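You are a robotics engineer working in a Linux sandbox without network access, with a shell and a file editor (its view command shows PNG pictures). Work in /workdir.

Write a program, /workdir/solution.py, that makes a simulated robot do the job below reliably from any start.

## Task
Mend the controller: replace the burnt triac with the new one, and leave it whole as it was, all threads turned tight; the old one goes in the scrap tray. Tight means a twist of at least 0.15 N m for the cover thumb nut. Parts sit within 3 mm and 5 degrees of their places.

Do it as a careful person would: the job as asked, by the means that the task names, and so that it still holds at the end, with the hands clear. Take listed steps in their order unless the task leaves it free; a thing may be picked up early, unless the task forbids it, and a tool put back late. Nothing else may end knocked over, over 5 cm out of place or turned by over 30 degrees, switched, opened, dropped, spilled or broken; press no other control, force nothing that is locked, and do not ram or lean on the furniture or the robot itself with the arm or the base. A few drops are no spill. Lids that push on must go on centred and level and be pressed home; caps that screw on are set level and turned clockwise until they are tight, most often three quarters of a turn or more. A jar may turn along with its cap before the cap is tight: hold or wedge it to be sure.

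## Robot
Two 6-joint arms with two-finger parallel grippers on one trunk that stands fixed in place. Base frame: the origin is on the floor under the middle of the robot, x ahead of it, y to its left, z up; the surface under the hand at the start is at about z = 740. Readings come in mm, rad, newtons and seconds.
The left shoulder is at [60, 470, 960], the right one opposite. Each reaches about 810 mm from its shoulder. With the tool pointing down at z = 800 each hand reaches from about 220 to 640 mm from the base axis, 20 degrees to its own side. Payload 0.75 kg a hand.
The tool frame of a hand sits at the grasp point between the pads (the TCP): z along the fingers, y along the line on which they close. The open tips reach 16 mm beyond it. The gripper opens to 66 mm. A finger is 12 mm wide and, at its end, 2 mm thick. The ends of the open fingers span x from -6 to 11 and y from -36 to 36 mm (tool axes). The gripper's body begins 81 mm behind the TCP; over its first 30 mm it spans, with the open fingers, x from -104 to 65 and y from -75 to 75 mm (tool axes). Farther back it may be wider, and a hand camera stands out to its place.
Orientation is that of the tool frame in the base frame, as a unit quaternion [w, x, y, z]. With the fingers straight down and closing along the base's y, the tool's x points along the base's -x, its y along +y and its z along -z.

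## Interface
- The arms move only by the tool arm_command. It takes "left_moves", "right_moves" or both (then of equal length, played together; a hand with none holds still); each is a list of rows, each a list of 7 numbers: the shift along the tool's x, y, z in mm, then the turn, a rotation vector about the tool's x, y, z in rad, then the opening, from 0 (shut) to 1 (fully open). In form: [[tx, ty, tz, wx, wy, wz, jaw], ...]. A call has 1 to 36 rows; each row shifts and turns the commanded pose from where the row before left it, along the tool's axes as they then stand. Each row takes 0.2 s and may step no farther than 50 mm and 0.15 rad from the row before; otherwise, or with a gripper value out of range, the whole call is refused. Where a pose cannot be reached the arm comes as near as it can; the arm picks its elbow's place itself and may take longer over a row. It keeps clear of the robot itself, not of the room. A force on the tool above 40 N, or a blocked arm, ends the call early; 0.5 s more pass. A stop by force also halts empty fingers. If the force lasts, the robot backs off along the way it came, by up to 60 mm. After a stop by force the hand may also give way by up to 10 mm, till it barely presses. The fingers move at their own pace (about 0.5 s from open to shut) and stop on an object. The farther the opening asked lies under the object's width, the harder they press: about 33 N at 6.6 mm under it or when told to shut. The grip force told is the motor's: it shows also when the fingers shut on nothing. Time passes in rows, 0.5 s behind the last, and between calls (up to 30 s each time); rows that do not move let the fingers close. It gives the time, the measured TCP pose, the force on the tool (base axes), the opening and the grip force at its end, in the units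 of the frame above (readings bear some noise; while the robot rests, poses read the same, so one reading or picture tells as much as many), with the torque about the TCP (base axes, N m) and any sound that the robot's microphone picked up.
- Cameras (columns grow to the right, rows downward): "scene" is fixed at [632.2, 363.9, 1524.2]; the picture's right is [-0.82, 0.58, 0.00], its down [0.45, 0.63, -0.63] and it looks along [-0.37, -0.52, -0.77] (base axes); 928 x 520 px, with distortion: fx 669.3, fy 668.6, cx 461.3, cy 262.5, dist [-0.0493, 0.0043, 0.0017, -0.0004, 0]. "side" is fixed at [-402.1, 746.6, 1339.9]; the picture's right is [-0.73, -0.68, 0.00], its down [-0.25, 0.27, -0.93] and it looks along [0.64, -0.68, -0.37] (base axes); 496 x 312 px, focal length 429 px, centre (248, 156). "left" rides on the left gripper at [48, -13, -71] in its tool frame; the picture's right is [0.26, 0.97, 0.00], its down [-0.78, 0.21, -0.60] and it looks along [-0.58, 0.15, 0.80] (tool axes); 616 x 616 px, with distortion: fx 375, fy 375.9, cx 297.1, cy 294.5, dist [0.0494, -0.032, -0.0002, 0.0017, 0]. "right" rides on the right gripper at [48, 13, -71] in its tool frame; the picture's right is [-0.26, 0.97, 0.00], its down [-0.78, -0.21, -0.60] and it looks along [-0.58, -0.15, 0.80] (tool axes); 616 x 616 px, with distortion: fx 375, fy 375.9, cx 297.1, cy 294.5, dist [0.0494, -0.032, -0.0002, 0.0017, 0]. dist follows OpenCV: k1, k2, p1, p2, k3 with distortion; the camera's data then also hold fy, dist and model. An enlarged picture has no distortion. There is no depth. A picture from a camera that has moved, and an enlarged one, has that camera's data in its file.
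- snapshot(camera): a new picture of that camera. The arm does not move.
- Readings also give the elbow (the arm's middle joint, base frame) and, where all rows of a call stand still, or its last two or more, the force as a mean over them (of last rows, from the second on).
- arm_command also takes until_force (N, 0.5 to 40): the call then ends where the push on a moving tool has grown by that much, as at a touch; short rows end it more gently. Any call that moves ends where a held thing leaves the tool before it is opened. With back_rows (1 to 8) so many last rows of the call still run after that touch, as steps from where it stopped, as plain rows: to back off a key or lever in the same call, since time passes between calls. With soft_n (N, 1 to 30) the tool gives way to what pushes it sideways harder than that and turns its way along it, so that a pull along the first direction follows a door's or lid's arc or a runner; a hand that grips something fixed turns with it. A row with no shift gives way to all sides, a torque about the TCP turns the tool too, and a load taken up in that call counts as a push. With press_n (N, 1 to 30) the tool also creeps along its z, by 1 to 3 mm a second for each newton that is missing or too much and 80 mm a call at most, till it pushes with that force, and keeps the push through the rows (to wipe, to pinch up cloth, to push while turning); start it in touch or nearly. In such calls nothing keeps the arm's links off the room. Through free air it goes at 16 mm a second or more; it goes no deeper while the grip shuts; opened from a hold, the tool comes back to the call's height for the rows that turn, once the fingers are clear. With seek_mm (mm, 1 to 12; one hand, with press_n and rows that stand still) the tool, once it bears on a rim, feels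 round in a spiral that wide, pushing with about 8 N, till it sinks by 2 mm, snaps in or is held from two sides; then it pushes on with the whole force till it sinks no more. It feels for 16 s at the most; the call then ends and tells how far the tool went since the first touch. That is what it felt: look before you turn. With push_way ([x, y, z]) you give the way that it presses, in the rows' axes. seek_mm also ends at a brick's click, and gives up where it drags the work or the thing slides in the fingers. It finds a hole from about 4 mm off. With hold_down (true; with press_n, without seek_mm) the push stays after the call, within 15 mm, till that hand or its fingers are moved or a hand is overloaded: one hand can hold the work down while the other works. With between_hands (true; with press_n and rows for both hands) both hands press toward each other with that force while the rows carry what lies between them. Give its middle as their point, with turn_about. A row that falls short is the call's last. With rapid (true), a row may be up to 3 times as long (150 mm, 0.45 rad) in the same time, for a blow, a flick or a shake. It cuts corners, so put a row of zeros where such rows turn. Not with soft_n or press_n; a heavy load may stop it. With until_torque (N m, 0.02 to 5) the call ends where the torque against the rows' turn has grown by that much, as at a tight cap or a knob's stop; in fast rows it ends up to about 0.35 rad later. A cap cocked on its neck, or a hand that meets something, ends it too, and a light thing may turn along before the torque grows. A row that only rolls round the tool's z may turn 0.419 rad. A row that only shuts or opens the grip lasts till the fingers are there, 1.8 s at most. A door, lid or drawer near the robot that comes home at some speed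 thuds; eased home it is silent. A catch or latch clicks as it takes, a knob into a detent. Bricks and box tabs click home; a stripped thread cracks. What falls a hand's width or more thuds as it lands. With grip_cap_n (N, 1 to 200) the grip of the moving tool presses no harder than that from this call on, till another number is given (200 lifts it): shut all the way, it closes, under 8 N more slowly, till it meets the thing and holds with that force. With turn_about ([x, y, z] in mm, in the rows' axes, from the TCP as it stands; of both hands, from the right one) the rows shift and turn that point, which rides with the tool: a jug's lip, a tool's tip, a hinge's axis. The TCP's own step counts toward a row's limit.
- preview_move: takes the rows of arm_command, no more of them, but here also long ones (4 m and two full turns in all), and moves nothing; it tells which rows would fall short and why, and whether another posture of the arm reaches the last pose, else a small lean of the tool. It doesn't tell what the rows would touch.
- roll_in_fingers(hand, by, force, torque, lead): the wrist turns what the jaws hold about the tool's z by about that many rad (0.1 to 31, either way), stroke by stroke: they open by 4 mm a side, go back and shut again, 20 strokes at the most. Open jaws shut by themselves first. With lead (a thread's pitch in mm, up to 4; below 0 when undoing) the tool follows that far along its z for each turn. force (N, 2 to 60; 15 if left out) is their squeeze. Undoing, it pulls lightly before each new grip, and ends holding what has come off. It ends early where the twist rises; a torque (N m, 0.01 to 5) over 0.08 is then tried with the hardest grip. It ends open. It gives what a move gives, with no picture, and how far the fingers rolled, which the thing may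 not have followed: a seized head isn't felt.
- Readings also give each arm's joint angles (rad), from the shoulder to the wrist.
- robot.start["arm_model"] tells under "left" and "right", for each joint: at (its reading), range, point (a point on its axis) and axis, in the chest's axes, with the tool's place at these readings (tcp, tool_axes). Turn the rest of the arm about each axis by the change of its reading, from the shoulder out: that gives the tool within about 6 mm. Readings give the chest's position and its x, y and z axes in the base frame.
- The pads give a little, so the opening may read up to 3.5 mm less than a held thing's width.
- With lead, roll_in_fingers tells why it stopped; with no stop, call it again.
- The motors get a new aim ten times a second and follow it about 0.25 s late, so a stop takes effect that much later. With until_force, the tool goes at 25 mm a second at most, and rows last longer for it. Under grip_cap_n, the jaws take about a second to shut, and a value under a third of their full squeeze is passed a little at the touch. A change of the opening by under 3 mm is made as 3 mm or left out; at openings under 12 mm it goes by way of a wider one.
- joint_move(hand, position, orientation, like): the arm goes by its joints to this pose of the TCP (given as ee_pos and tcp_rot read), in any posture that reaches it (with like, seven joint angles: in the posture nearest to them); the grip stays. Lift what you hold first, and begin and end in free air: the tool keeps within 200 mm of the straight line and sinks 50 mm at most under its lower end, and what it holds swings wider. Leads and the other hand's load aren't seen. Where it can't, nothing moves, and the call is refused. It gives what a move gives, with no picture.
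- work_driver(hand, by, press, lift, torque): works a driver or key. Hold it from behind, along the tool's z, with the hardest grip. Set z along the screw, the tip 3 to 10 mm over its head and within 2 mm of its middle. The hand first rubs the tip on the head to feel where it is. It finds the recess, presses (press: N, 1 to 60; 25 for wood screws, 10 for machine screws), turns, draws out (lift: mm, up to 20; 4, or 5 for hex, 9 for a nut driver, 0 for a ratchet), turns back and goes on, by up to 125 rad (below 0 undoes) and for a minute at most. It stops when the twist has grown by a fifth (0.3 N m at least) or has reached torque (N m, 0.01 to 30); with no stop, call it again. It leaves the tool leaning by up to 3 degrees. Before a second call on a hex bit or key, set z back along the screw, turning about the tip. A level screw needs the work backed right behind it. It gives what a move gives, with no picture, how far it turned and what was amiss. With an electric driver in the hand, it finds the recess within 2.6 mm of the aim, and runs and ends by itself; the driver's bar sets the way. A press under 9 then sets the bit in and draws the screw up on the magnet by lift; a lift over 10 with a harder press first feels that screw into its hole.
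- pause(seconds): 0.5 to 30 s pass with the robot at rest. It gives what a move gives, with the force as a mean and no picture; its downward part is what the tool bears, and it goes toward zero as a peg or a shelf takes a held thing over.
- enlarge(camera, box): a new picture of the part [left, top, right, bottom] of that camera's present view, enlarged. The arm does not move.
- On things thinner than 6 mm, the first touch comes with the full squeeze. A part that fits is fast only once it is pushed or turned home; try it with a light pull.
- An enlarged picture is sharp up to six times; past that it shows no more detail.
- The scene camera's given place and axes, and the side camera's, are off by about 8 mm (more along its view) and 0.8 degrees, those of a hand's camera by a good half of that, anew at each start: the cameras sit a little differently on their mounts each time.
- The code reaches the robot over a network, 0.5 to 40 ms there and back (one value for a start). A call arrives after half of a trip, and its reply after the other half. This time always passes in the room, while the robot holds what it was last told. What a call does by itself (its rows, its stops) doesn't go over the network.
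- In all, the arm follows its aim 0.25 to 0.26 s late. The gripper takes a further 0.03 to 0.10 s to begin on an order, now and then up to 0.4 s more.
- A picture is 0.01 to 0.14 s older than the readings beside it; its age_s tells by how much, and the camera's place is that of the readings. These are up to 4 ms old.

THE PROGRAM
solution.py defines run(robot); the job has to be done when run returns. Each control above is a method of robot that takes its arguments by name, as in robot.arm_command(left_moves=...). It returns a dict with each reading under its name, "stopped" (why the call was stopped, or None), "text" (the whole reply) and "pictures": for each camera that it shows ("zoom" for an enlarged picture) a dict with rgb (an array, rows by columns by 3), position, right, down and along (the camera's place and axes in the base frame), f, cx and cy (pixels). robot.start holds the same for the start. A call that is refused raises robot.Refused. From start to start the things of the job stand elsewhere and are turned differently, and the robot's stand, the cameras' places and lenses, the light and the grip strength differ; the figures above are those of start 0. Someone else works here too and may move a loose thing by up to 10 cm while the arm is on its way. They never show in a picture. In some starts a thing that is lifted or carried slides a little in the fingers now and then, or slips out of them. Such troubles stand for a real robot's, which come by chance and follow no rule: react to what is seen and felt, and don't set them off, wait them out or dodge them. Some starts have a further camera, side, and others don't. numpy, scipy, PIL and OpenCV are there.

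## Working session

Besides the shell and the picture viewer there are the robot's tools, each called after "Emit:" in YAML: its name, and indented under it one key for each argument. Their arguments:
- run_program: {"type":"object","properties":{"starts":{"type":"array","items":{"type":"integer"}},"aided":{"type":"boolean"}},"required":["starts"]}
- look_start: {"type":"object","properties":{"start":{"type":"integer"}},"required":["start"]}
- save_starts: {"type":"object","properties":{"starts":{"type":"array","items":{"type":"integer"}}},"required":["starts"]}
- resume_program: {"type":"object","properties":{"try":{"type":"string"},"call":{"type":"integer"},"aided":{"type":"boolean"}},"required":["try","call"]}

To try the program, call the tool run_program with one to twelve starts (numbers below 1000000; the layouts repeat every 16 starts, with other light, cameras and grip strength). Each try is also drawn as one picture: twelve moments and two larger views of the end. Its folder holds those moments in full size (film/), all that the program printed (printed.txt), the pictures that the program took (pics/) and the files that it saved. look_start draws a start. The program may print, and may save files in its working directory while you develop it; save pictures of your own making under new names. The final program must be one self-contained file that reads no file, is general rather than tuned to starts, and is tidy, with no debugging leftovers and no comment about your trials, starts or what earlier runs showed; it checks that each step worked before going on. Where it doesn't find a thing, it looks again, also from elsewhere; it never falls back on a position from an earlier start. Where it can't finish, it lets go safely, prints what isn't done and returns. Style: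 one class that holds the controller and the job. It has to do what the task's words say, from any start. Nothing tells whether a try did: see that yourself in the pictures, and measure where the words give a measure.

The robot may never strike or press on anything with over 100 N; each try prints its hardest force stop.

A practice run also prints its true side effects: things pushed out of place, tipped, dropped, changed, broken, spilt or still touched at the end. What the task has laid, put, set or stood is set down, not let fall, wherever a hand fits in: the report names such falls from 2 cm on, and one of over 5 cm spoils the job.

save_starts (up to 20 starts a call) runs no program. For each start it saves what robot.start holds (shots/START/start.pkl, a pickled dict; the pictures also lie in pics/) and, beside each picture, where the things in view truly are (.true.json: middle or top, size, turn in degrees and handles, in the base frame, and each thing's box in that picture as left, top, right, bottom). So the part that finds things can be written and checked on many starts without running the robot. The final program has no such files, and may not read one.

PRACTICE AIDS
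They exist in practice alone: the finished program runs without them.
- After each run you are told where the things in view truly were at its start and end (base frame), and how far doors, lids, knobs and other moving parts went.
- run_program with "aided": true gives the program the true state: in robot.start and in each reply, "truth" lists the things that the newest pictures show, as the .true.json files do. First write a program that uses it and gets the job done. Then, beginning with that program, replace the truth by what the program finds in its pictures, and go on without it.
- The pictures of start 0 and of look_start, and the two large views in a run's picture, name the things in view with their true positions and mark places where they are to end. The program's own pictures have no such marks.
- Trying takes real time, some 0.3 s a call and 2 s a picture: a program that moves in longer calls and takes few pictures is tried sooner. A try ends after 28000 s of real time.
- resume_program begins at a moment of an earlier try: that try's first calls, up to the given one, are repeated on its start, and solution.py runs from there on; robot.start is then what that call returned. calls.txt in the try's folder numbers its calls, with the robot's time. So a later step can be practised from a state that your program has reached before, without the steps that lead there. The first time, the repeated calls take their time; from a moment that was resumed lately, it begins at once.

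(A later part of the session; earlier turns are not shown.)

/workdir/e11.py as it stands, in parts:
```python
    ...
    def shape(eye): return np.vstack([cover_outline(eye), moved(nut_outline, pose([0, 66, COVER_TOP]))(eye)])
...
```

View /workdir/view/end070.png

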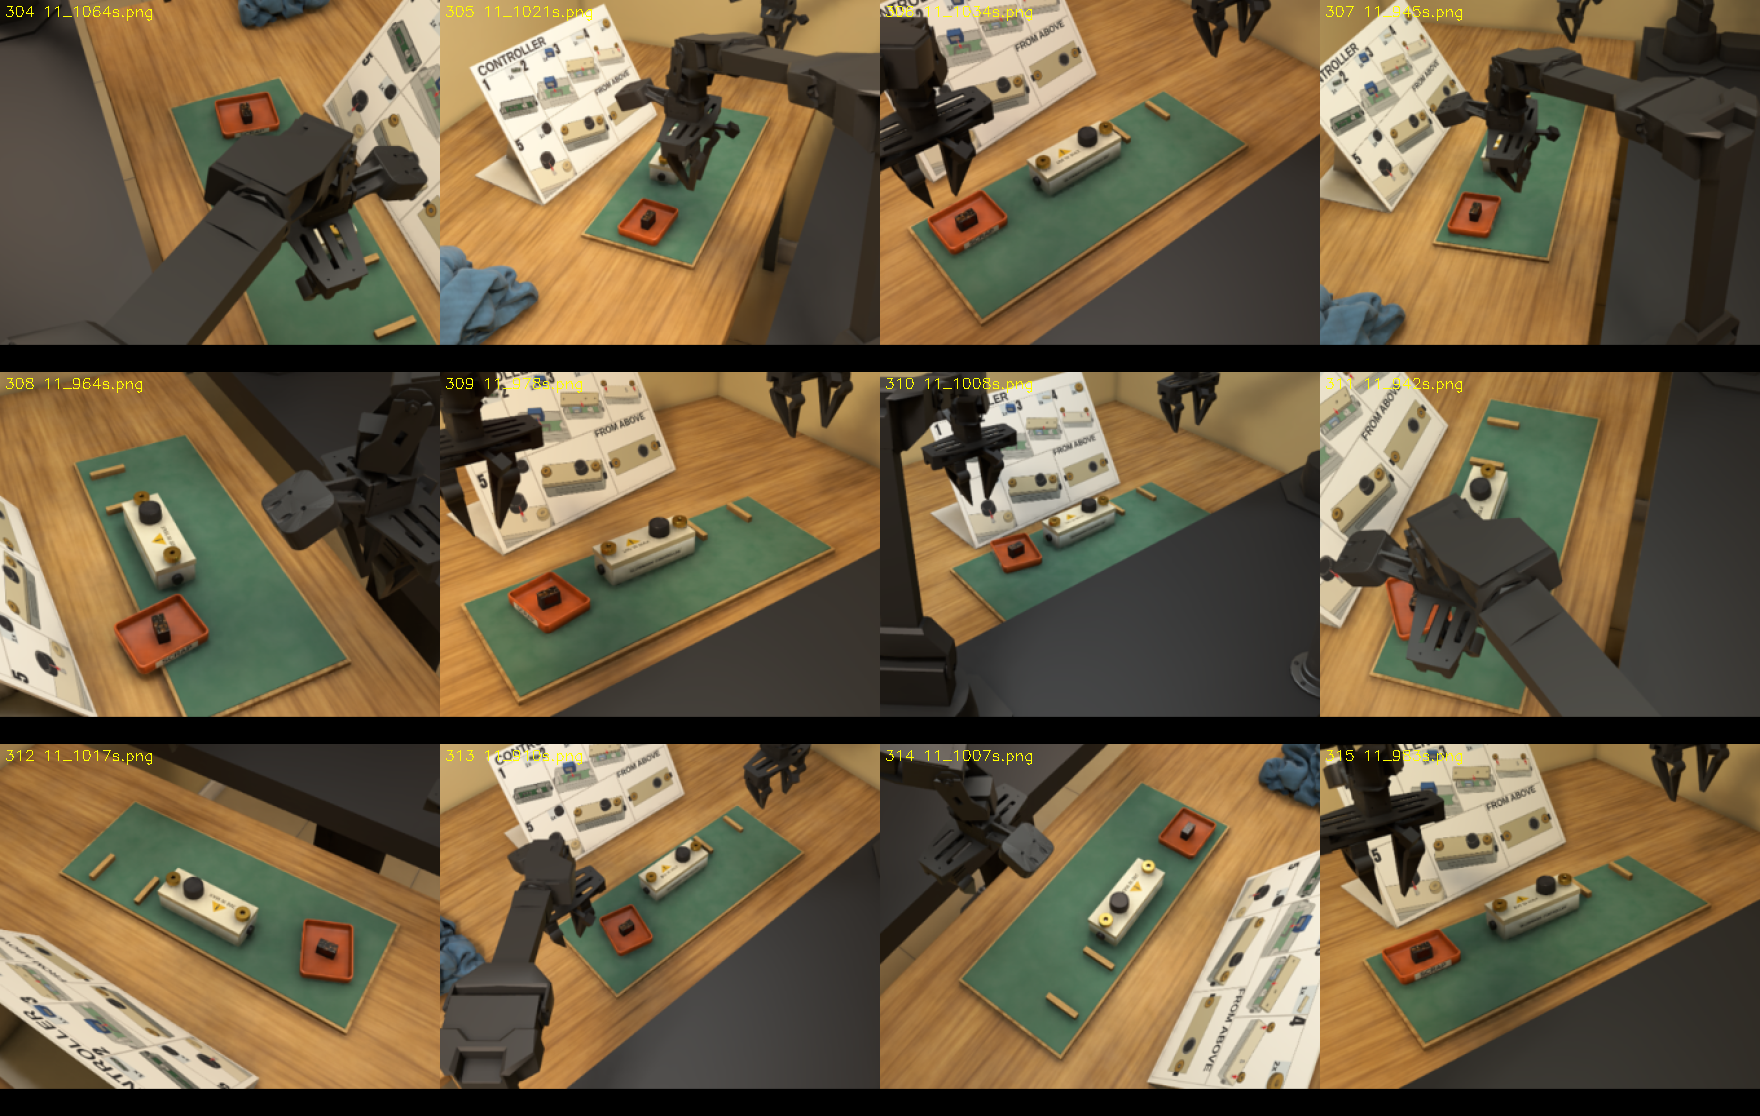

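Emit:
run_program:
  starts: [316,317,318,319,321,322,326,332,333,334,335,337]

```text
start 316: the program ran to its end; ended at 944 s after 787 calls; force stops 0; side effects: none; picture: runs/071_start316/film.png
truly, at the start (base frame, mm): cream cover middle [444.0, -47.0, 790.0], turned -90.0 degrees; triac middle [304.0, 71.0, 759.0], turned -17.0 degrees; cover thumb nut middle [444.0, 19.0, 801.0], turned -90.0 degrees; cover thumb nut middle [444.0, -113.0, 801.0], turned -90.0 degrees; black controller knob middle [444.0, -73.0, 807.0], turned -90.0 degrees; scrap tray top [429.0, 139.0, 755.0], turned -85.0 degrees; controller housing middle [444.0, -47.0, 781.0], turned -90.0 degrees; green project board middle [399.0, -47.0, 751.0], turned -90.0 degrees; scrap tray middle [429.0, 139.0, 760.0], turned -85.0 degrees; controller leaflet middle [731.0, -40.0, 873.0], turned -95.0 degrees
truly, at the end (base frame, mm): cream cover middle [444.0, -48.0, 790.0], turned -90.0 degrees; triac middle [443.0, -19.0, 772.0], turned -90.0 degrees; cover thumb nut middle [443.0, 17.0, 801.0], turned -39.0 degrees; cover thumb nut middle [443.0, -115.0, 801.0], turned -37.0 degrees; black controller knob middle [443.0, -75.0, 807.0], turned -90.0 degrees; burnt triac middle [429.0, 140.0, 766.0], turned -89.0 degrees; scrap tray top [429.0, 139.0, 755.0], turned -85.0 degrees; scrap tray middle [429.0, 139.0, 760.0], turned -85.0 degrees; controller housing middle [443.0, -49.0, 781.0], turned -90.0 degrees; green project board middle [400.0, -46.0, 751.0], turned -90.0 degrees; blue t-shirt middle [603.0, 484.0, 786.0], its own corners (two of the hem, then the upper outer ends) [[561.0, 386.0, 742.0], [579.0, 418.0, 741.0], [642.0, 387.0, 770.0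], [629.0, 388.0, 744.0]], the middle of its top edge [624.0, 543.0, 819.0], 12% lying open
The triac is replaced, and the controller is whole again.

start 317: the program ran to its end; ended at 984 s after 806 calls; force stops 0; side effects: none; picture: runs/071_start317/film.png
truly, at the start (base frame, mm): cream cover middle [444.0, -97.0, 790.0], turned -90.0 degrees; triac middle [299.0, 47.0, 759.0], turned 54.0 degrees; cover thumb nut middle [444.0, -31.0, 801.0], turned -90.0 degrees; cover thumb nut middle [444.0, -163.0, 801.0], turned -90.0 degrees; black controller knob middle [444.0, -123.0, 807.0], turned -90.0 degrees; scrap tray top [435.0, 87.0, 755.0], turned -4.0 degrees; controller housing middle [444.0, -97.0, 781.0], turned -90.0 degrees; green project board middle [399.0, -97.0, 751.0], turned -90.0 degrees; scrap tray middle [435.0, 87.0, 760.0], turned -4.0 degrees; controller leaflet middle [693.0, -85.0, 873.0], turned -91.0 degrees
truly, at the end (base frame, mm): cream cover middle [444.0, -97.0, 790.0], turned -89.0 degrees; triac middle [444.0, -68.0, 772.0], turned -89.0 degrees; cover thumb nut middle [443.0, -32.0, 801.0], turned -75.0 degrees; cover thumb nut middle [445.0, -164.0, 801.0], turned -35.0 degrees; black controller knob middle [445.0, -124.0, 807.0], turned -89.0 degrees; burnt triac middle [433.0, 90.0, 766.0], turned -89.0 degrees; scrap tray top [435.0, 87.0, 755.0], turned -4.0 degrees; scrap tray middle [435.0, 87.0, 760.0], turned -4.0 degrees; controller housing middle [444.0, -98.0, 781.0], turned -89.0 degrees; green project board middle [400.0, -97.0, 751.0], turned -90.0 degrees; blue t-shirt middle [603.0, 435.0, 786.0], its own corners (two of the hem, then the upper outer ends) [[560.0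, 337.0, 742.0], [578.0, 368.0, 741.0], [642.0, 338.0, 770.0], [628.0, 339.0, 744.0]], the middle of its top edge [624.0, 493.0, 819.0], 12% lying open; controller leaflet middle [693.0, -85.0, 873.0], turned -91.0 degrees
The triac is replaced, and the controller is whole again.

start 318: the program ran to its end; ended at 1006 s after 820 calls; force stops 0; side effects: none; picture: runs/071_start318/film.png
truly, at the start (base frame, mm): cream cover middle [444.0, -97.0, 790.0], turned -90.0 degrees; triac middle [301.0, 50.0, 759.0], turned 62.0 degrees; cover thumb nut middle [444.0, -31.0, 801.0], turned -90.0 degrees; cover thumb nut middle [444.0, -163.0, 801.0], turned -90.0 degrees; black controller knob middle [444.0, -123.0, 807.0], turned -90.0 degrees; scrap tray top [404.0, 120.0, 755.0], turned -109.0 degrees; scrap tray middle [404.0, 120.0, 760.0], turned -109.0 degrees; controller housing middle [444.0, -97.0, 781.0], turned -90.0 degrees; green project board middle [399.0, -97.0, 751.0], turned -90.0 degrees; controller leaflet middle [642.0, -105.0, 873.0], turned -92.0 degrees
truly, at the end (base frame, mm): cream cover middle [441.0, -102.0, 790.0], turned -90.0 degrees; triac middle [440.0, -72.0, 772.0], turned -90.0 degrees; cover thumb nut middle [440.0, -36.0, 801.0], turned -69.0 degrees; cover thumb nut middle [440.0, -168.0, 801.0], turned -40.0 degrees; black controller knob middle [440.0, -128.0, 807.0], turned -94.0 degrees; burnt triac middle [406.0, 118.0, 766.0], turned -91.0 degrees; scrap tray top [404.0, 120.0, 755.0], turned -109.0 degrees; scrap tray middle [404.0, 120.0, 760.0], turned -109.0 degrees; controller housing middle [440.0, -102.0, 781.0], turned -90.0 degrees; green project board middle [400.0,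 -96.0, 751.0], turned -90.0 degrees; controller leaflet middle [642.0, -105.0, 873.0], turned -92.0 degrees; blue t-shirt middle [603.0, 434.0, 786.0], its own corners (two of the hem, then the upper outer ends) [[561.0, 336.0, 742.0], [579.0, 368.0, 741.0], [642.0, 337.0, 770.0], [629.0, 338.0, 744.0]], the middle of its top edge [624.0, 493.0, 819.0], 12% lying open
The triac is replaced, and the controller is whole again.

start 319: the program ran to its end; ended at 923 s after 759 calls; force stops 0; side effects: none; picture: runs/071_start319/film.png
truly, at the start (base frame, mm): cream cover middle [444.0, -97.0, 790.0], turned -90.0 degrees; triac middle [368.0, 115.0, 759.0], turned -41.0 degrees; cover thumb nut middle [444.0, -31.0, 801.0], turned -90.0 degrees; cover thumb nut middle [444.0, -163.0, 801.0], turned -90.0 degrees; black controller knob middle [444.0, -123.0, 807.0], turned -90.0 degrees; scrap tray top [449.0, 108.0, 755.0], turned -90.0 degrees; controller housing middle [444.0, -97.0, 781.0], turned -90.0 degrees; green project board middle [399.0, -97.0, 751.0], turned -90.0 degrees; scrap tray middle [449.0, 108.0, 760.0], turned -90.0 degrees; controller leaflet middle [685.0, -108.0, 873.0], turned -88.0 degrees
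truly, at the end (base frame, mm): cream cover middle [445.0, -99.0, 790.0], turned -91.0 degrees; triac middle [445.0, -69.0, 772.0], turned -90.0 degrees; cover thumb nut middle [445.0, -33.0, 801.0], turned -51.0 degrees; cover thumb nut middle [445.0, -165.0, 801.0], turned -41.0 degrees; black controller knob middle [445.0, -125.0, 807.0], turned -90.0 degrees; burnt triac middle [450.0, 108.0, 766.0], turned -91.0 degrees; scrap tray top [449.0, 108.0, 755.0], turned -90.0 degrees; scrap tray middle [449.0, 108.0, 760.0], turned -90.0 degrees; controller housing middle [445.0, -99.0, 781.0], turned -90.0 degrees; green project board middle [400.0, -96.0, 751.0], turned -90.0 degrees; blue t-shirt middle [603.0, 435.0, 786.0], its own corners (two of the hem, then the upper outer ends) [[560.0, 337.0, 742.0], [578.0, 368.0, 741.0], [642.0, 338.0, 770.0], [628.0, 339.0, 744.0]], the middle of its top edge [624.0, 493.0, 819.0], 12% lying open; controller leaflet middle [685.0, -108.0, 873.0], turned -88.0 degrees
The triac is replaced, and the controller is whole again.

start 321: the program ran to its end; ended at 1139 s after 981 calls; force stops 0; side effects: none; picture: runs/071_start321/film.png
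truly, at the start (base frame, mm): cream cover middle [494.0, -97.0, 790.0], turned -90.0 degrees; triac middle [372.0, 55.0, 759.0], turned 120.0 degrees; cover thumb nut middle [494.0, -31.0, 801.0], turned -90.0 degrees; cover thumb nut middle [494.0, -163.0, 801.0], turned -90.0 degrees; black controller knob middle [494.0, -123.0, 807.0], turned -90.0 degrees; scrap tray top [454.0, 115.0, 755.0], turned 86.0 degrees; green project board middle [449.0, -97.0, 751.0], turned -90.0 degrees; controller housing middle [494.0, -97.0, 781.0], turned -90.0 degrees; scrap tray middle [454.0, 115.0, 760.0], turned 86.0 degrees; controller leaflet middle [734.0, -91.0, 873.0], turned -99.0 degrees
truly, at the end (base frame, mm): cream cover middle [493.0, -98.0, 790.0], turned -90.0 degrees; triac middle [493.0, -69.0, 772.0], turned -90.0 degrees; cover thumb nut middle [493.0, -33.0, 801.0], turned -27.0 degrees; cover thumb nut middle [493.0, -165.0, 801.0], turned -10.0 degrees; black controller knob middle [493.0, -125.0, 807.0], turned -91.0 degrees; burnt triac middle [454.0, 114.0, 766.0], turned -89.0 degrees; scrap tray top [454.0, 115.0, 755.0], turned 86.0 degrees; scrap tray middle [454.0, 115.0, 760.0], turned 86.0 degrees; green project board middle [450.0, -96.0, 751.0], turned -90.0 degrees; controller housing middle [493.0, -99.0, 781.0], turned -90.0 degrees; blue t-shirt middle [653.0, 434.0, 786.0], its own corners (two of the hem, then the upper outer ends) [[611.0, 336.0, 742.0], [629.0, 368.0, 741.0], [692.0, 337.0, 770.0], [679.0, 338.0, 744.0]], the middle of its top edge [674.0, 493.0, 819.0], 12% lying open
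Trouble: the right nut has slipped out of the fingers.
Trouble: the left nut has slipped out of the fingers.
Trouble: the left nut is not where it was.
Trouble: the left nut is not where it was.
Trouble: the left nut has shifted in the fingers.
The triac is replaced, and the controller is whole again.

start 322: the program ran to its end; ended at 950 s after 804 calls; force stops 0; side effects: none; picture: runs/071_start322/film.png
truly, at the start (base frame, mm): cream cover middle [444.0, -47.0, 790.0], turned -90.0 degrees; triac middle [292.0, 87.0, 759.0], turned -49.0 degrees; cover thumb nut middle [444.0, 19.0, 801.0], turned -90.0 degrees; cover thumb nut middle [444.0, -113.0, 801.0], turned -90.0 degrees; black controller knob middle [444.0, -73.0, 807.0], turned -90.0 degrees; scrap tray top [449.0, 158.0, 755.0], turned -90.0 degrees; scrap tray middle [449.0, 158.0, 760.0], turned -90.0 degrees; controller housing middle [444.0, -47.0, 781.0], turned -90.0 degrees; green project board middle [399.0, -47.0, 751.0], turned -90.0 degrees; controller leaflet middle [705.0, -39.0, 873.0], turned -81.0 degrees
truly, at the end (base frame, mm): cream cover middle [441.0, -45.0, 790.0], turned -89.0 degrees; triac middle [440.0, -15.0, 772.0], turned -89.0 degrees; cover thumb nut middle [440.0, 21.0, 801.0], turned -40.0 degrees; cover thumb nut middle [441.0, -111.0, 801.0], turned -46.0 degrees; black controller knob middle [441.0, -71.0, 807.0], turned -89.0 degrees; burnt triac middle [451.0, 159.0, 766.0], turned -90.0 degrees; scrap tray top [449.0, 159.0, 755.0], turned -90.0 degrees; scrap tray middle [449.0, 159.0, 760.0], turned -90.0 degrees; green project board middle [400.0, -46.0, 751.0], turned -90.0 degrees; controller housing middle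 [441.0, -45.0, 781.0], turned -89.0 degrees; blue t-shirt middle [603.0, 484.0, 786.0], its own corners (two of the hem, then the upper outer ends) [[561.0, 386.0, 742.0], [579.0, 418.0, 741.0], [642.0, 387.0, 770.0], [629.0, 388.0, 744.0]], the middle of its top edge [624.0, 543.0, 819.0], 12% lying open
The triac is replaced, and the controller is whole again.

start 326: the program ran to its end; ended at 941 s after 760 calls; force stops 0; side effects: none; picture: runs/071_start326/film.png
truly, at the start (base frame, mm): cream cover middle [394.0, -47.0, 790.0], turned -90.0 degrees; triac middle [307.0, 161.0, 759.0], turned 17.0 degrees; cover thumb nut middle [394.0, 19.0, 801.0], turned -90.0 degrees; cover thumb nut middle [394.0, -113.0, 801.0], turned -90.0 degrees; black controller knob middle [394.0, -73.0, 807.0], turned -90.0 degrees; scrap tray top [407.0, 110.0, 755.0], turned 165.0 degrees; scrap tray middle [407.0, 110.0, 760.0], turned 165.0 degrees; controller housing middle [394.0, -47.0, 781.0], turned -90.0 degrees; green project board middle [349.0, -47.0, 751.0], turned -90.0 degrees; controller leaflet middle [594.0, -52.0, 873.0], turned -88.0 degrees; blue t-shirt middle [553.0, 484.0, 786.0], its own corners (two of the hem, then the upper outer ends) [[511.0, 386.0, 742.0], [529.0, 418.0, 741.0], [592.0, 387.0, 770.0], [579.0, 388.0, 744.0]], the middle of its top edge [574.0, 543.0, 819.0], 12% lying open
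truly, at the end (base frame, mm): cream cover middle [391.0, -49.0, 790.0], turned -90.0 degrees; triac middle [391.0, -19.0, 772.0], turned -90.0 degrees; cover thumb nut middle [391.0, 17.0, 801.0], turned -44.0 degrees; cover thumb nut middle [392.0, -115.0, 801.0], turned -30.0 degrees; black controller knob middle [391.0, -75.0, 807.0], turned -91.0 degrees; burnt triac middle [407.0, 109.0, 766.0], turned -89.0 degrees; scrap tray top [407.0, 110.0, 755.0], turned 165.0 degrees; scrap tray middle [407.0, 110.0, 760.0], turned 165.0 degrees; controller housing middle [391.0, -49.0, 781.0], turned -90.0 degrees; green project board middle [350.0, -46.0, 751.0], turned -90.0 degrees; controller leaflet middle [594.0, -52.0, 873.0], turned -88.0 degrees; blue t-shirt middle [553.0, 484.0, 786.0], its own corners (two of the hem, then the upper outer ends) [[511.0, 386.0, 742.0], [529.0, 418.0, 741.0], [592.0, 387.0, 770.0], [579.0, 388.0, 744.0]], the middle of its top edge [574.0, 543.0, 819.0], 12% lying open
The triac is replaced, and the controller is whole again.

start 332: the program ran to its end; ended at 882 s after 733 calls; force stops 0; side effects: none; picture: runs/071_start332/film.png
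truly, at the start (base frame, mm): cream cover middle [444.0, -47.0, 790.0], turned -90.0 degrees; triac middle [304.0, 71.0, 759.0], turned -17.0 degrees; cover thumb nut middle [444.0, 19.0, 801.0], turned -90.0 degrees; cover thumb nut middle [444.0, -113.0, 801.0], turned -90.0 degrees; black controller knob middle [444.0, -73.0, 807.0], turned -90.0 degrees; scrap tray top [429.0, 139.0, 755.0], turned -85.0 degrees; scrap tray middle [429.0, 139.0, 760.0], turned -85.0 degrees; controller housing middle [444.0, -47.0, 781.0], turned -90.0 degrees; green project board middle [399.0, -47.0, 751.0], turned -90.0 degrees
truly, at the end (base frame, mm): cream cover middle [444.0, -47.0, 790.0], turned -90.0 degrees; triac middle [443.0, -18.0, 772.0], turned -89.0 degrees; cover thumb nut middle [443.0, 18.0, 801.0], turned -70.0 degrees; cover thumb nut middle [444.0, -114.0, 801.0], turned -42.0 degrees; black controller knob middle [444.0, -74.0, 807.0], turned -89.0 degrees; burnt triac middle [431.0, 139.0, 766.0], turned -90.0 degrees; scrap tray top [429.0, 139.0, 755.0], turned -85.0 degrees; scrap tray middle [429.0, 139.0, 760.0], turned -85.0 degrees; controller housing middle [444.0, -48.0, 781.0], turned -89.0 degrees; green project board middle [400.0, -46.0, 751.0], turned -90.0 degrees
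The triac is replaced, and the controller is whole again.

start 333: the program ran to its end; ended at 926 s after 761 calls; force stops 0; side effects: none; picture: runs/071_start333/film.png
truly, at the start (base frame, mm): cream cover middle [444.0, -97.0, 790.0], turned -90.0 degrees; triac middle [299.0, 47.0, 759.0], turned 54.0 degrees; cover thumb nut middle [444.0, -31.0, 801.0], turned -90.0 degrees; cover thumb nut middle [444.0, -163.0, 801.0], turned -90.0 degrees; black controller knob middle [444.0, -123.0, 807.0], turned -90.0 degrees; scrap tray top [435.0, 87.0, 755.0], turned -4.0 degrees; scrap tray middle [435.0, 87.0, 760.0], turned -4.0 degrees; controller housing middle [444.0, -97.0, 781.0], turned -90.0 degrees; green project board middle [399.0, -97.0, 751.0], turned -90.0 degrees
truly, at the end (base frame, mm): cream cover middle [443.0, -96.0, 790.0], turned -90.0 degrees; triac middle [443.0, -67.0, 772.0], turned -90.0 degrees; cover thumb nut middle [443.0, -31.0, 801.0], turned -37.0 degrees; cover thumb nut middle [443.0, -163.0, 801.0], turned -35.0 degrees; black controller knob middle [443.0, -123.0, 807.0], turned -90.0 degrees; burnt triac middle [437.0, 87.0, 766.0], turned -90.0 degrees; scrap tray top [435.0, 87.0, 755.0], turned -4.0 degrees; scrap tray middle [435.0, 87.0, 760.0], turned -4.0 degrees; controller housing middle [443.0, -97.0, 781.0], turned -90.0 degrees; green project board middle [400.0, -96.0, 751.0], turned -90.0 degrees; blue t-shirt middle [603.0, 434.0, 786.0], its own corners (two of the hem, then the upper outer ends) [[561.0, 336.0, 742.0], [579.0, 368.0, 741.0], [642.0, 337.0, 770.0], [629.0, 338.0, 744.0]], the middle of its top edge [624.0, 493.0, 819.0], 12% lying open; controller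 leaflet middle [693.0, -85.0, 873.0], turned -91.0 degrees
The triac is replaced, and the controller is whole again.

start 334: the program ran to its end; ended at 970 s after 780 calls; force stops 0; side effects: none; picture: runs/071_start334/film.png
truly, at the start (base frame, mm): cream cover middle [444.0, -97.0, 790.0], turned -90.0 degrees; triac middle [301.0, 50.0, 759.0], turned 62.0 degrees; cover thumb nut middle [444.0, -31.0, 801.0], turned -90.0 degrees; cover thumb nut middle [444.0, -163.0, 801.0], turned -90.0 degrees; black controller knob middle [444.0, -123.0, 807.0], turned -90.0 degrees; scrap tray top [404.0, 120.0, 755.0], turned -109.0 degrees; scrap tray middle [404.0, 120.0, 760.0], turned -109.0 degrees; controller housing middle [444.0, -97.0, 781.0], turned -90.0 degrees; green project board middle [399.0, -97.0, 751.0], turned -90.0 degrees; controller leaflet middle [642.0, -105.0, 873.0], turned -92.0 degrees
truly, at the end (base frame, mm): cream cover middle [443.0, -99.0, 790.0], turned -90.0 degrees; triac middle [443.0, -70.0, 772.0], turned -90.0 degrees; cover thumb nut middle [443.0, -34.0, 801.0], turned -45.0 degrees; cover thumb nut middle [443.0, -166.0, 801.0], turned -44.0 degrees; black controller knob middle [443.0, -126.0, 807.0], turned -91.0 degrees; burnt triac middle [404.0, 119.0, 766.0], turned -89.0 degrees; scrap tray top [405.0, 120.0, 755.0], turned -109.0 degrees; scrap tray middle [405.0, 120.0, 760.0], turned -109.0 degrees; controller housing middle [443.0, -100.0, 781.0], turned -90.0 degrees; green project board middle [401.0, -97.0, 751.0], turned -90.0 degrees; controller leaflet middle [642.0, -105.0, 873.0], turned -92.0 degrees; blue t-shirt middle [603.0, 434.0, 786.0], its own corners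 (two of the hem, then the upper outer ends) [[561.0, 336.0, 742.0], [579.0, 368.0, 741.0], [642.0, 337.0, 770.0], [629.0, 338.0, 744.0]], the middle of its top edge [624.0, 493.0, 819.0], 12% lying open
The triac is replaced, and the controller is whole again.

start 335: the program ran to its end; ended at 932 s after 765 calls; force stops 0; side effects: none; picture: runs/071_start335/film.png
truly, at the start (base frame, mm): cream cover middle [444.0, -97.0, 790.0], turned -90.0 degrees; triac middle [368.0, 115.0, 759.0], turned -41.0 degrees; cover thumb nut middle [444.0, -31.0, 801.0], turned -90.0 degrees; cover thumb nut middle [444.0, -163.0, 801.0], turned -90.0 degrees; black controller knob middle [444.0, -123.0, 807.0], turned -90.0 degrees; scrap tray top [449.0, 108.0, 755.0], turned -90.0 degrees; scrap tray middle [449.0, 108.0, 760.0], turned -90.0 degrees; controller housing middle [444.0, -97.0, 781.0], turned -90.0 degrees; green project board middle [399.0, -97.0, 751.0], turned -90.0 degrees; blue t-shirt middle [603.0, 435.0, 786.0], its own corners (two of the hem, then the upper outer ends) [[560.0, 337.0, 742.0], [578.0, 368.0, 741.0], [642.0, 338.0, 770.0], [628.0, 339.0, 744.0]], the middle of its top edge [624.0, 493.0, 819.0], 12% lying open; controller leaflet middle [685.0, -108.0, 873.0], turned -88.0 degrees
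truly, at the end (base frame, mm): cream cover middle [443.0, -102.0, 790.0], turned -90.0 degrees; triac middle [442.0, -73.0, 772.0], turned -90.0 degrees; cover thumb nut middle [442.0, -37.0, 801.0], turned -32.0 degrees; cover thumb nut middle [443.0, -169.0, 801.0], turned -39.0 degrees; black controller knob middle [443.0, -129.0, 807.0], turned -98.0 degrees; burnt triac middle [450.0, 106.0, 766.0], turned -95.0 degrees; scrap tray top [449.0, 109.0, 755.0], turned -90.0 degrees; scrap tray middle [449.0, 109.0, 760.0], turned -90.0 degrees; controller housing middle [442.0, -103.0, 781.0], turned -90.0 degrees; green project board middle [400.0, -96.0, 751.0], turned -90.0 degrees; blue t-shirt middle [603.0, 435.0, 786.0], its own corners (two of the hem, then the upper outer ends) [[560.0, 337.0, 742.0], [578.0, 368.0, 741.0], [642.0, 338.0, 770.0], [628.0, 339.0, 744.0]], the middle of its top edge [624.0, 493.0, 819.0], 12% lying open; controller leaflet middle [685.0, -108.0, 873.0], turned -88.0 degrees
The triac is replaced, and the controller is whole again.

start 337: the program ran to its end; ended at 928 s after 763 calls; force stops 0; side effects: none; picture: runs/071_start337/film.png
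truly, at the start (base frame, mm): cream cover middle [494.0, -97.0, 790.0], turned -90.0 degrees; triac middle [372.0, 55.0, 759.0], turned 120.0 degrees; cover thumb nut middle [494.0, -31.0, 801.0], turned -90.0 degrees; cover thumb nut middle [494.0, -163.0, 801.0], turned -90.0 degrees; black controller knob middle [494.0, -123.0, 807.0], turned -90.0 degrees; scrap tray top [454.0, 115.0, 755.0], turned 86.0 degrees; scrap tray middle [454.0, 115.0, 760.0], turned 86.0 degrees; green project board middle [449.0, -97.0, 751.0], turned -90.0 degrees; controller housing middle [494.0, -97.0, 781.0], turned -90.0 degrees; controller leaflet middle [734.0, -91.0, 873.0], turned -99.0 degrees
truly, at the end (base frame, mm): cream cover middle [493.0, -96.0, 790.0], turned -89.0 degrees; triac middle [492.0, -67.0, 772.0], turned -89.0 degrees; cover thumb nut middle [492.0, -31.0, 801.0], turned -34.0 degrees; cover thumb nut middle [494.0, -163.0, 801.0], turned -34.0 degrees; black controller knob middle [493.0, -123.0, 807.0], turned -88.0 degrees; burnt triac middle [453.0, 117.0, 766.0], turned -88.0 degrees; scrap tray top [454.0, 115.0, 755.0], turned 86.0 degrees; scrap tray middle [454.0, 115.0, 760.0], turned 86.0 degrees; green project board middle [450.0, -97.0, 751.0], turned -90.0 degrees; controller housing middle [493.0, -97.0, 781.0], turned -89.0 degrees; blue t-shirt middle [653.0, 434.0, 786.0], its own corners (two of the hem, then the upper outer ends) [[611.0, 336.0, 742.0], [629.0, 368.0, 741.0], [692.0, 337.0, 770.0], [679.0, 338.0, 744.0]], the middle of its top edge [674.0, 493.0, 819.0], 12% lying open
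The triac is replaced, and the controller is whole again.
```

```bash
cd /workdir; md5sum solution.py final_v070.py runs/070_start304/solution.py runs/071_start337/solution.py; grep -c Trouble runs/07[01]_start*/printed.txt | grep -v ":0"; cat runs/07[01]_start*/printed.txt | sort | uniq -c; python3 - <<'EOF'
import cv2,glob,numpy as np
ims=[]
for r in sorted(glob.glob('runs/071_start*')):
    f=sorted(glob.glob(r+'/pics/*_right.png'),key=lambda x:int(x.split('/')[-1].split('_')[0]))
    a=cv2.resize(cv2.imread(f[-1]),(220,220),interpolation=cv2.INTER_AREA)
    im=cv2.imread(sorted(glob.glob(r+'/film/*'))[-1]); h,w=im.shape[:2]
    im=cv2.resize(im[int(h*.25):int(h*.95), int(w*.22):int(w*.75)],(290,220),interpolation=cv2.INTER_AREA)
    im=np.hstack([im,a]); cv2.putText(im,r[-3:],(4,16),0,0.5,(0,255,255),1); ims.append(im)
cv2.imwrite('view/end071.png',np.vstack([np.hstack(ims[k:k+3]) for k in (0,3,6,9)]))
EOF
```

```text
8c5012487d64fe7923cbfed712a63edb  solution.py
8c5012487d64fe7923cbfed712a63edb  final_v070.py
8c5012487d64fe7923cbfed712a63edb  runs/070_start304/solution.py
8c5012487d64fe7923cbfed712a63edb  runs/071_start337/solution.py
runs/070_start304/printed.txt:1
runs/070_start305/printed.txt:1
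runs/070_start306/printed.txt:2
runs/070_start309/printed.txt:1
runs/070_start310/printed.txt:1
runs/070_start312/printed.txt:1
runs/070_start314/printed.txt:1
runs/070_start315/printed.txt:1
runs/071_start321/printed.txt:5
     24 The triac is replaced, and the controller is whole again.
      1 Trouble: the cover has slipped out of the fingers.
      1 Trouble: the knob has slipped out of the fingers.
      2 Trouble: the left nut has shifted in the fingers.
      1 Trouble: the left nut has slipped out of the fingers.
      3 Trouble: the left nut is not where it was.
      1 Trouble: the new triac is not where it was.
      1 Trouble: the right hand closed to 0 mm on a thing of 24 mm.
      1 Trouble: the right nut has slipped out of the fingers.
      2 Trouble: the right nut is not where it was.
      1 Trouble: the right nut sits askew in the fingers.
```

View /workdir/view/end071.png

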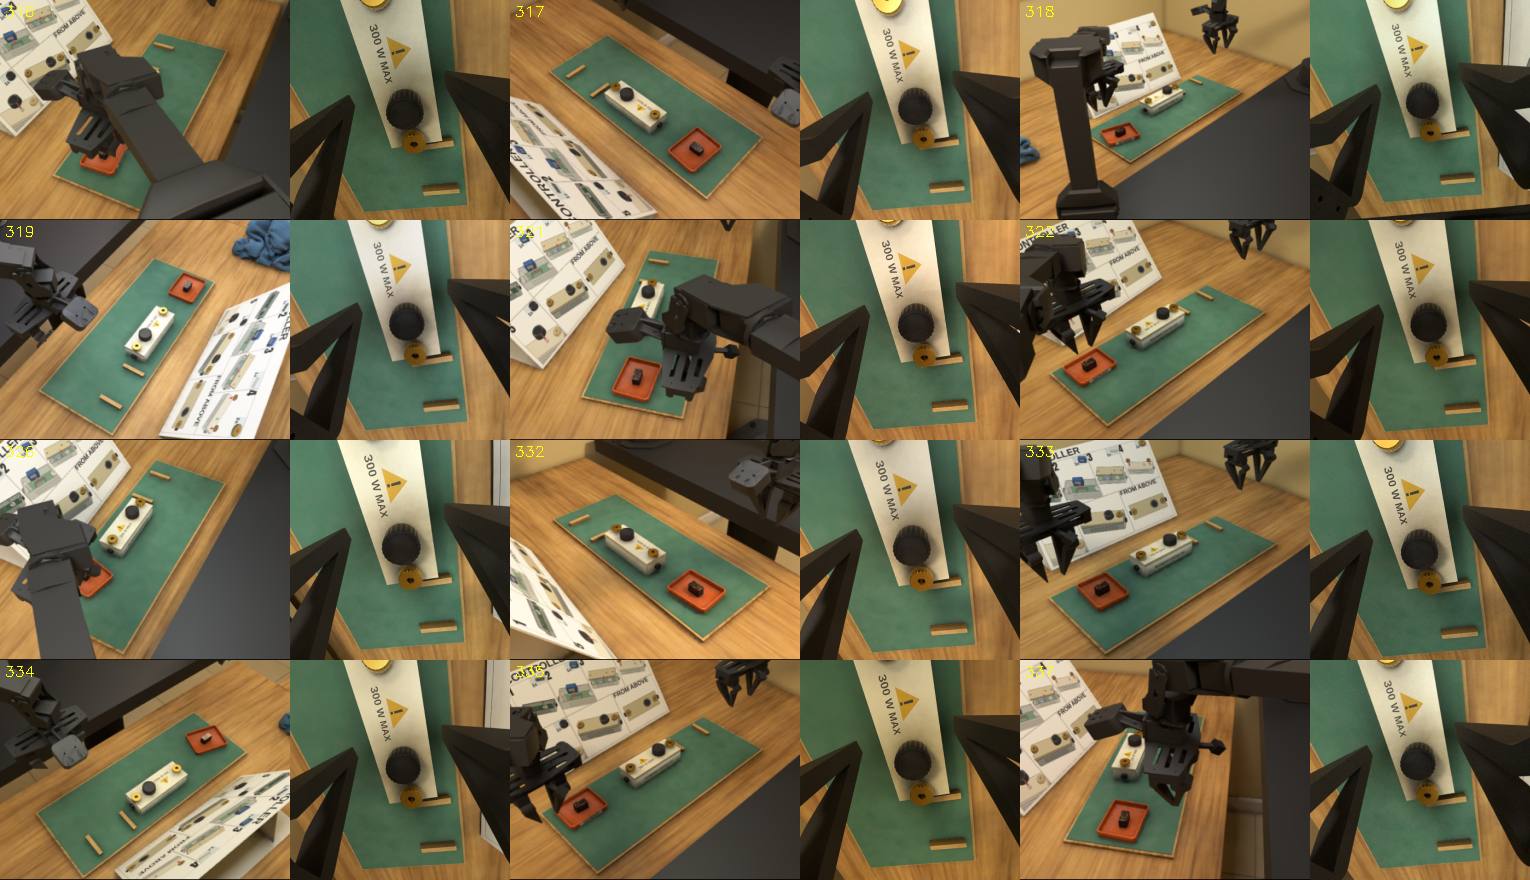

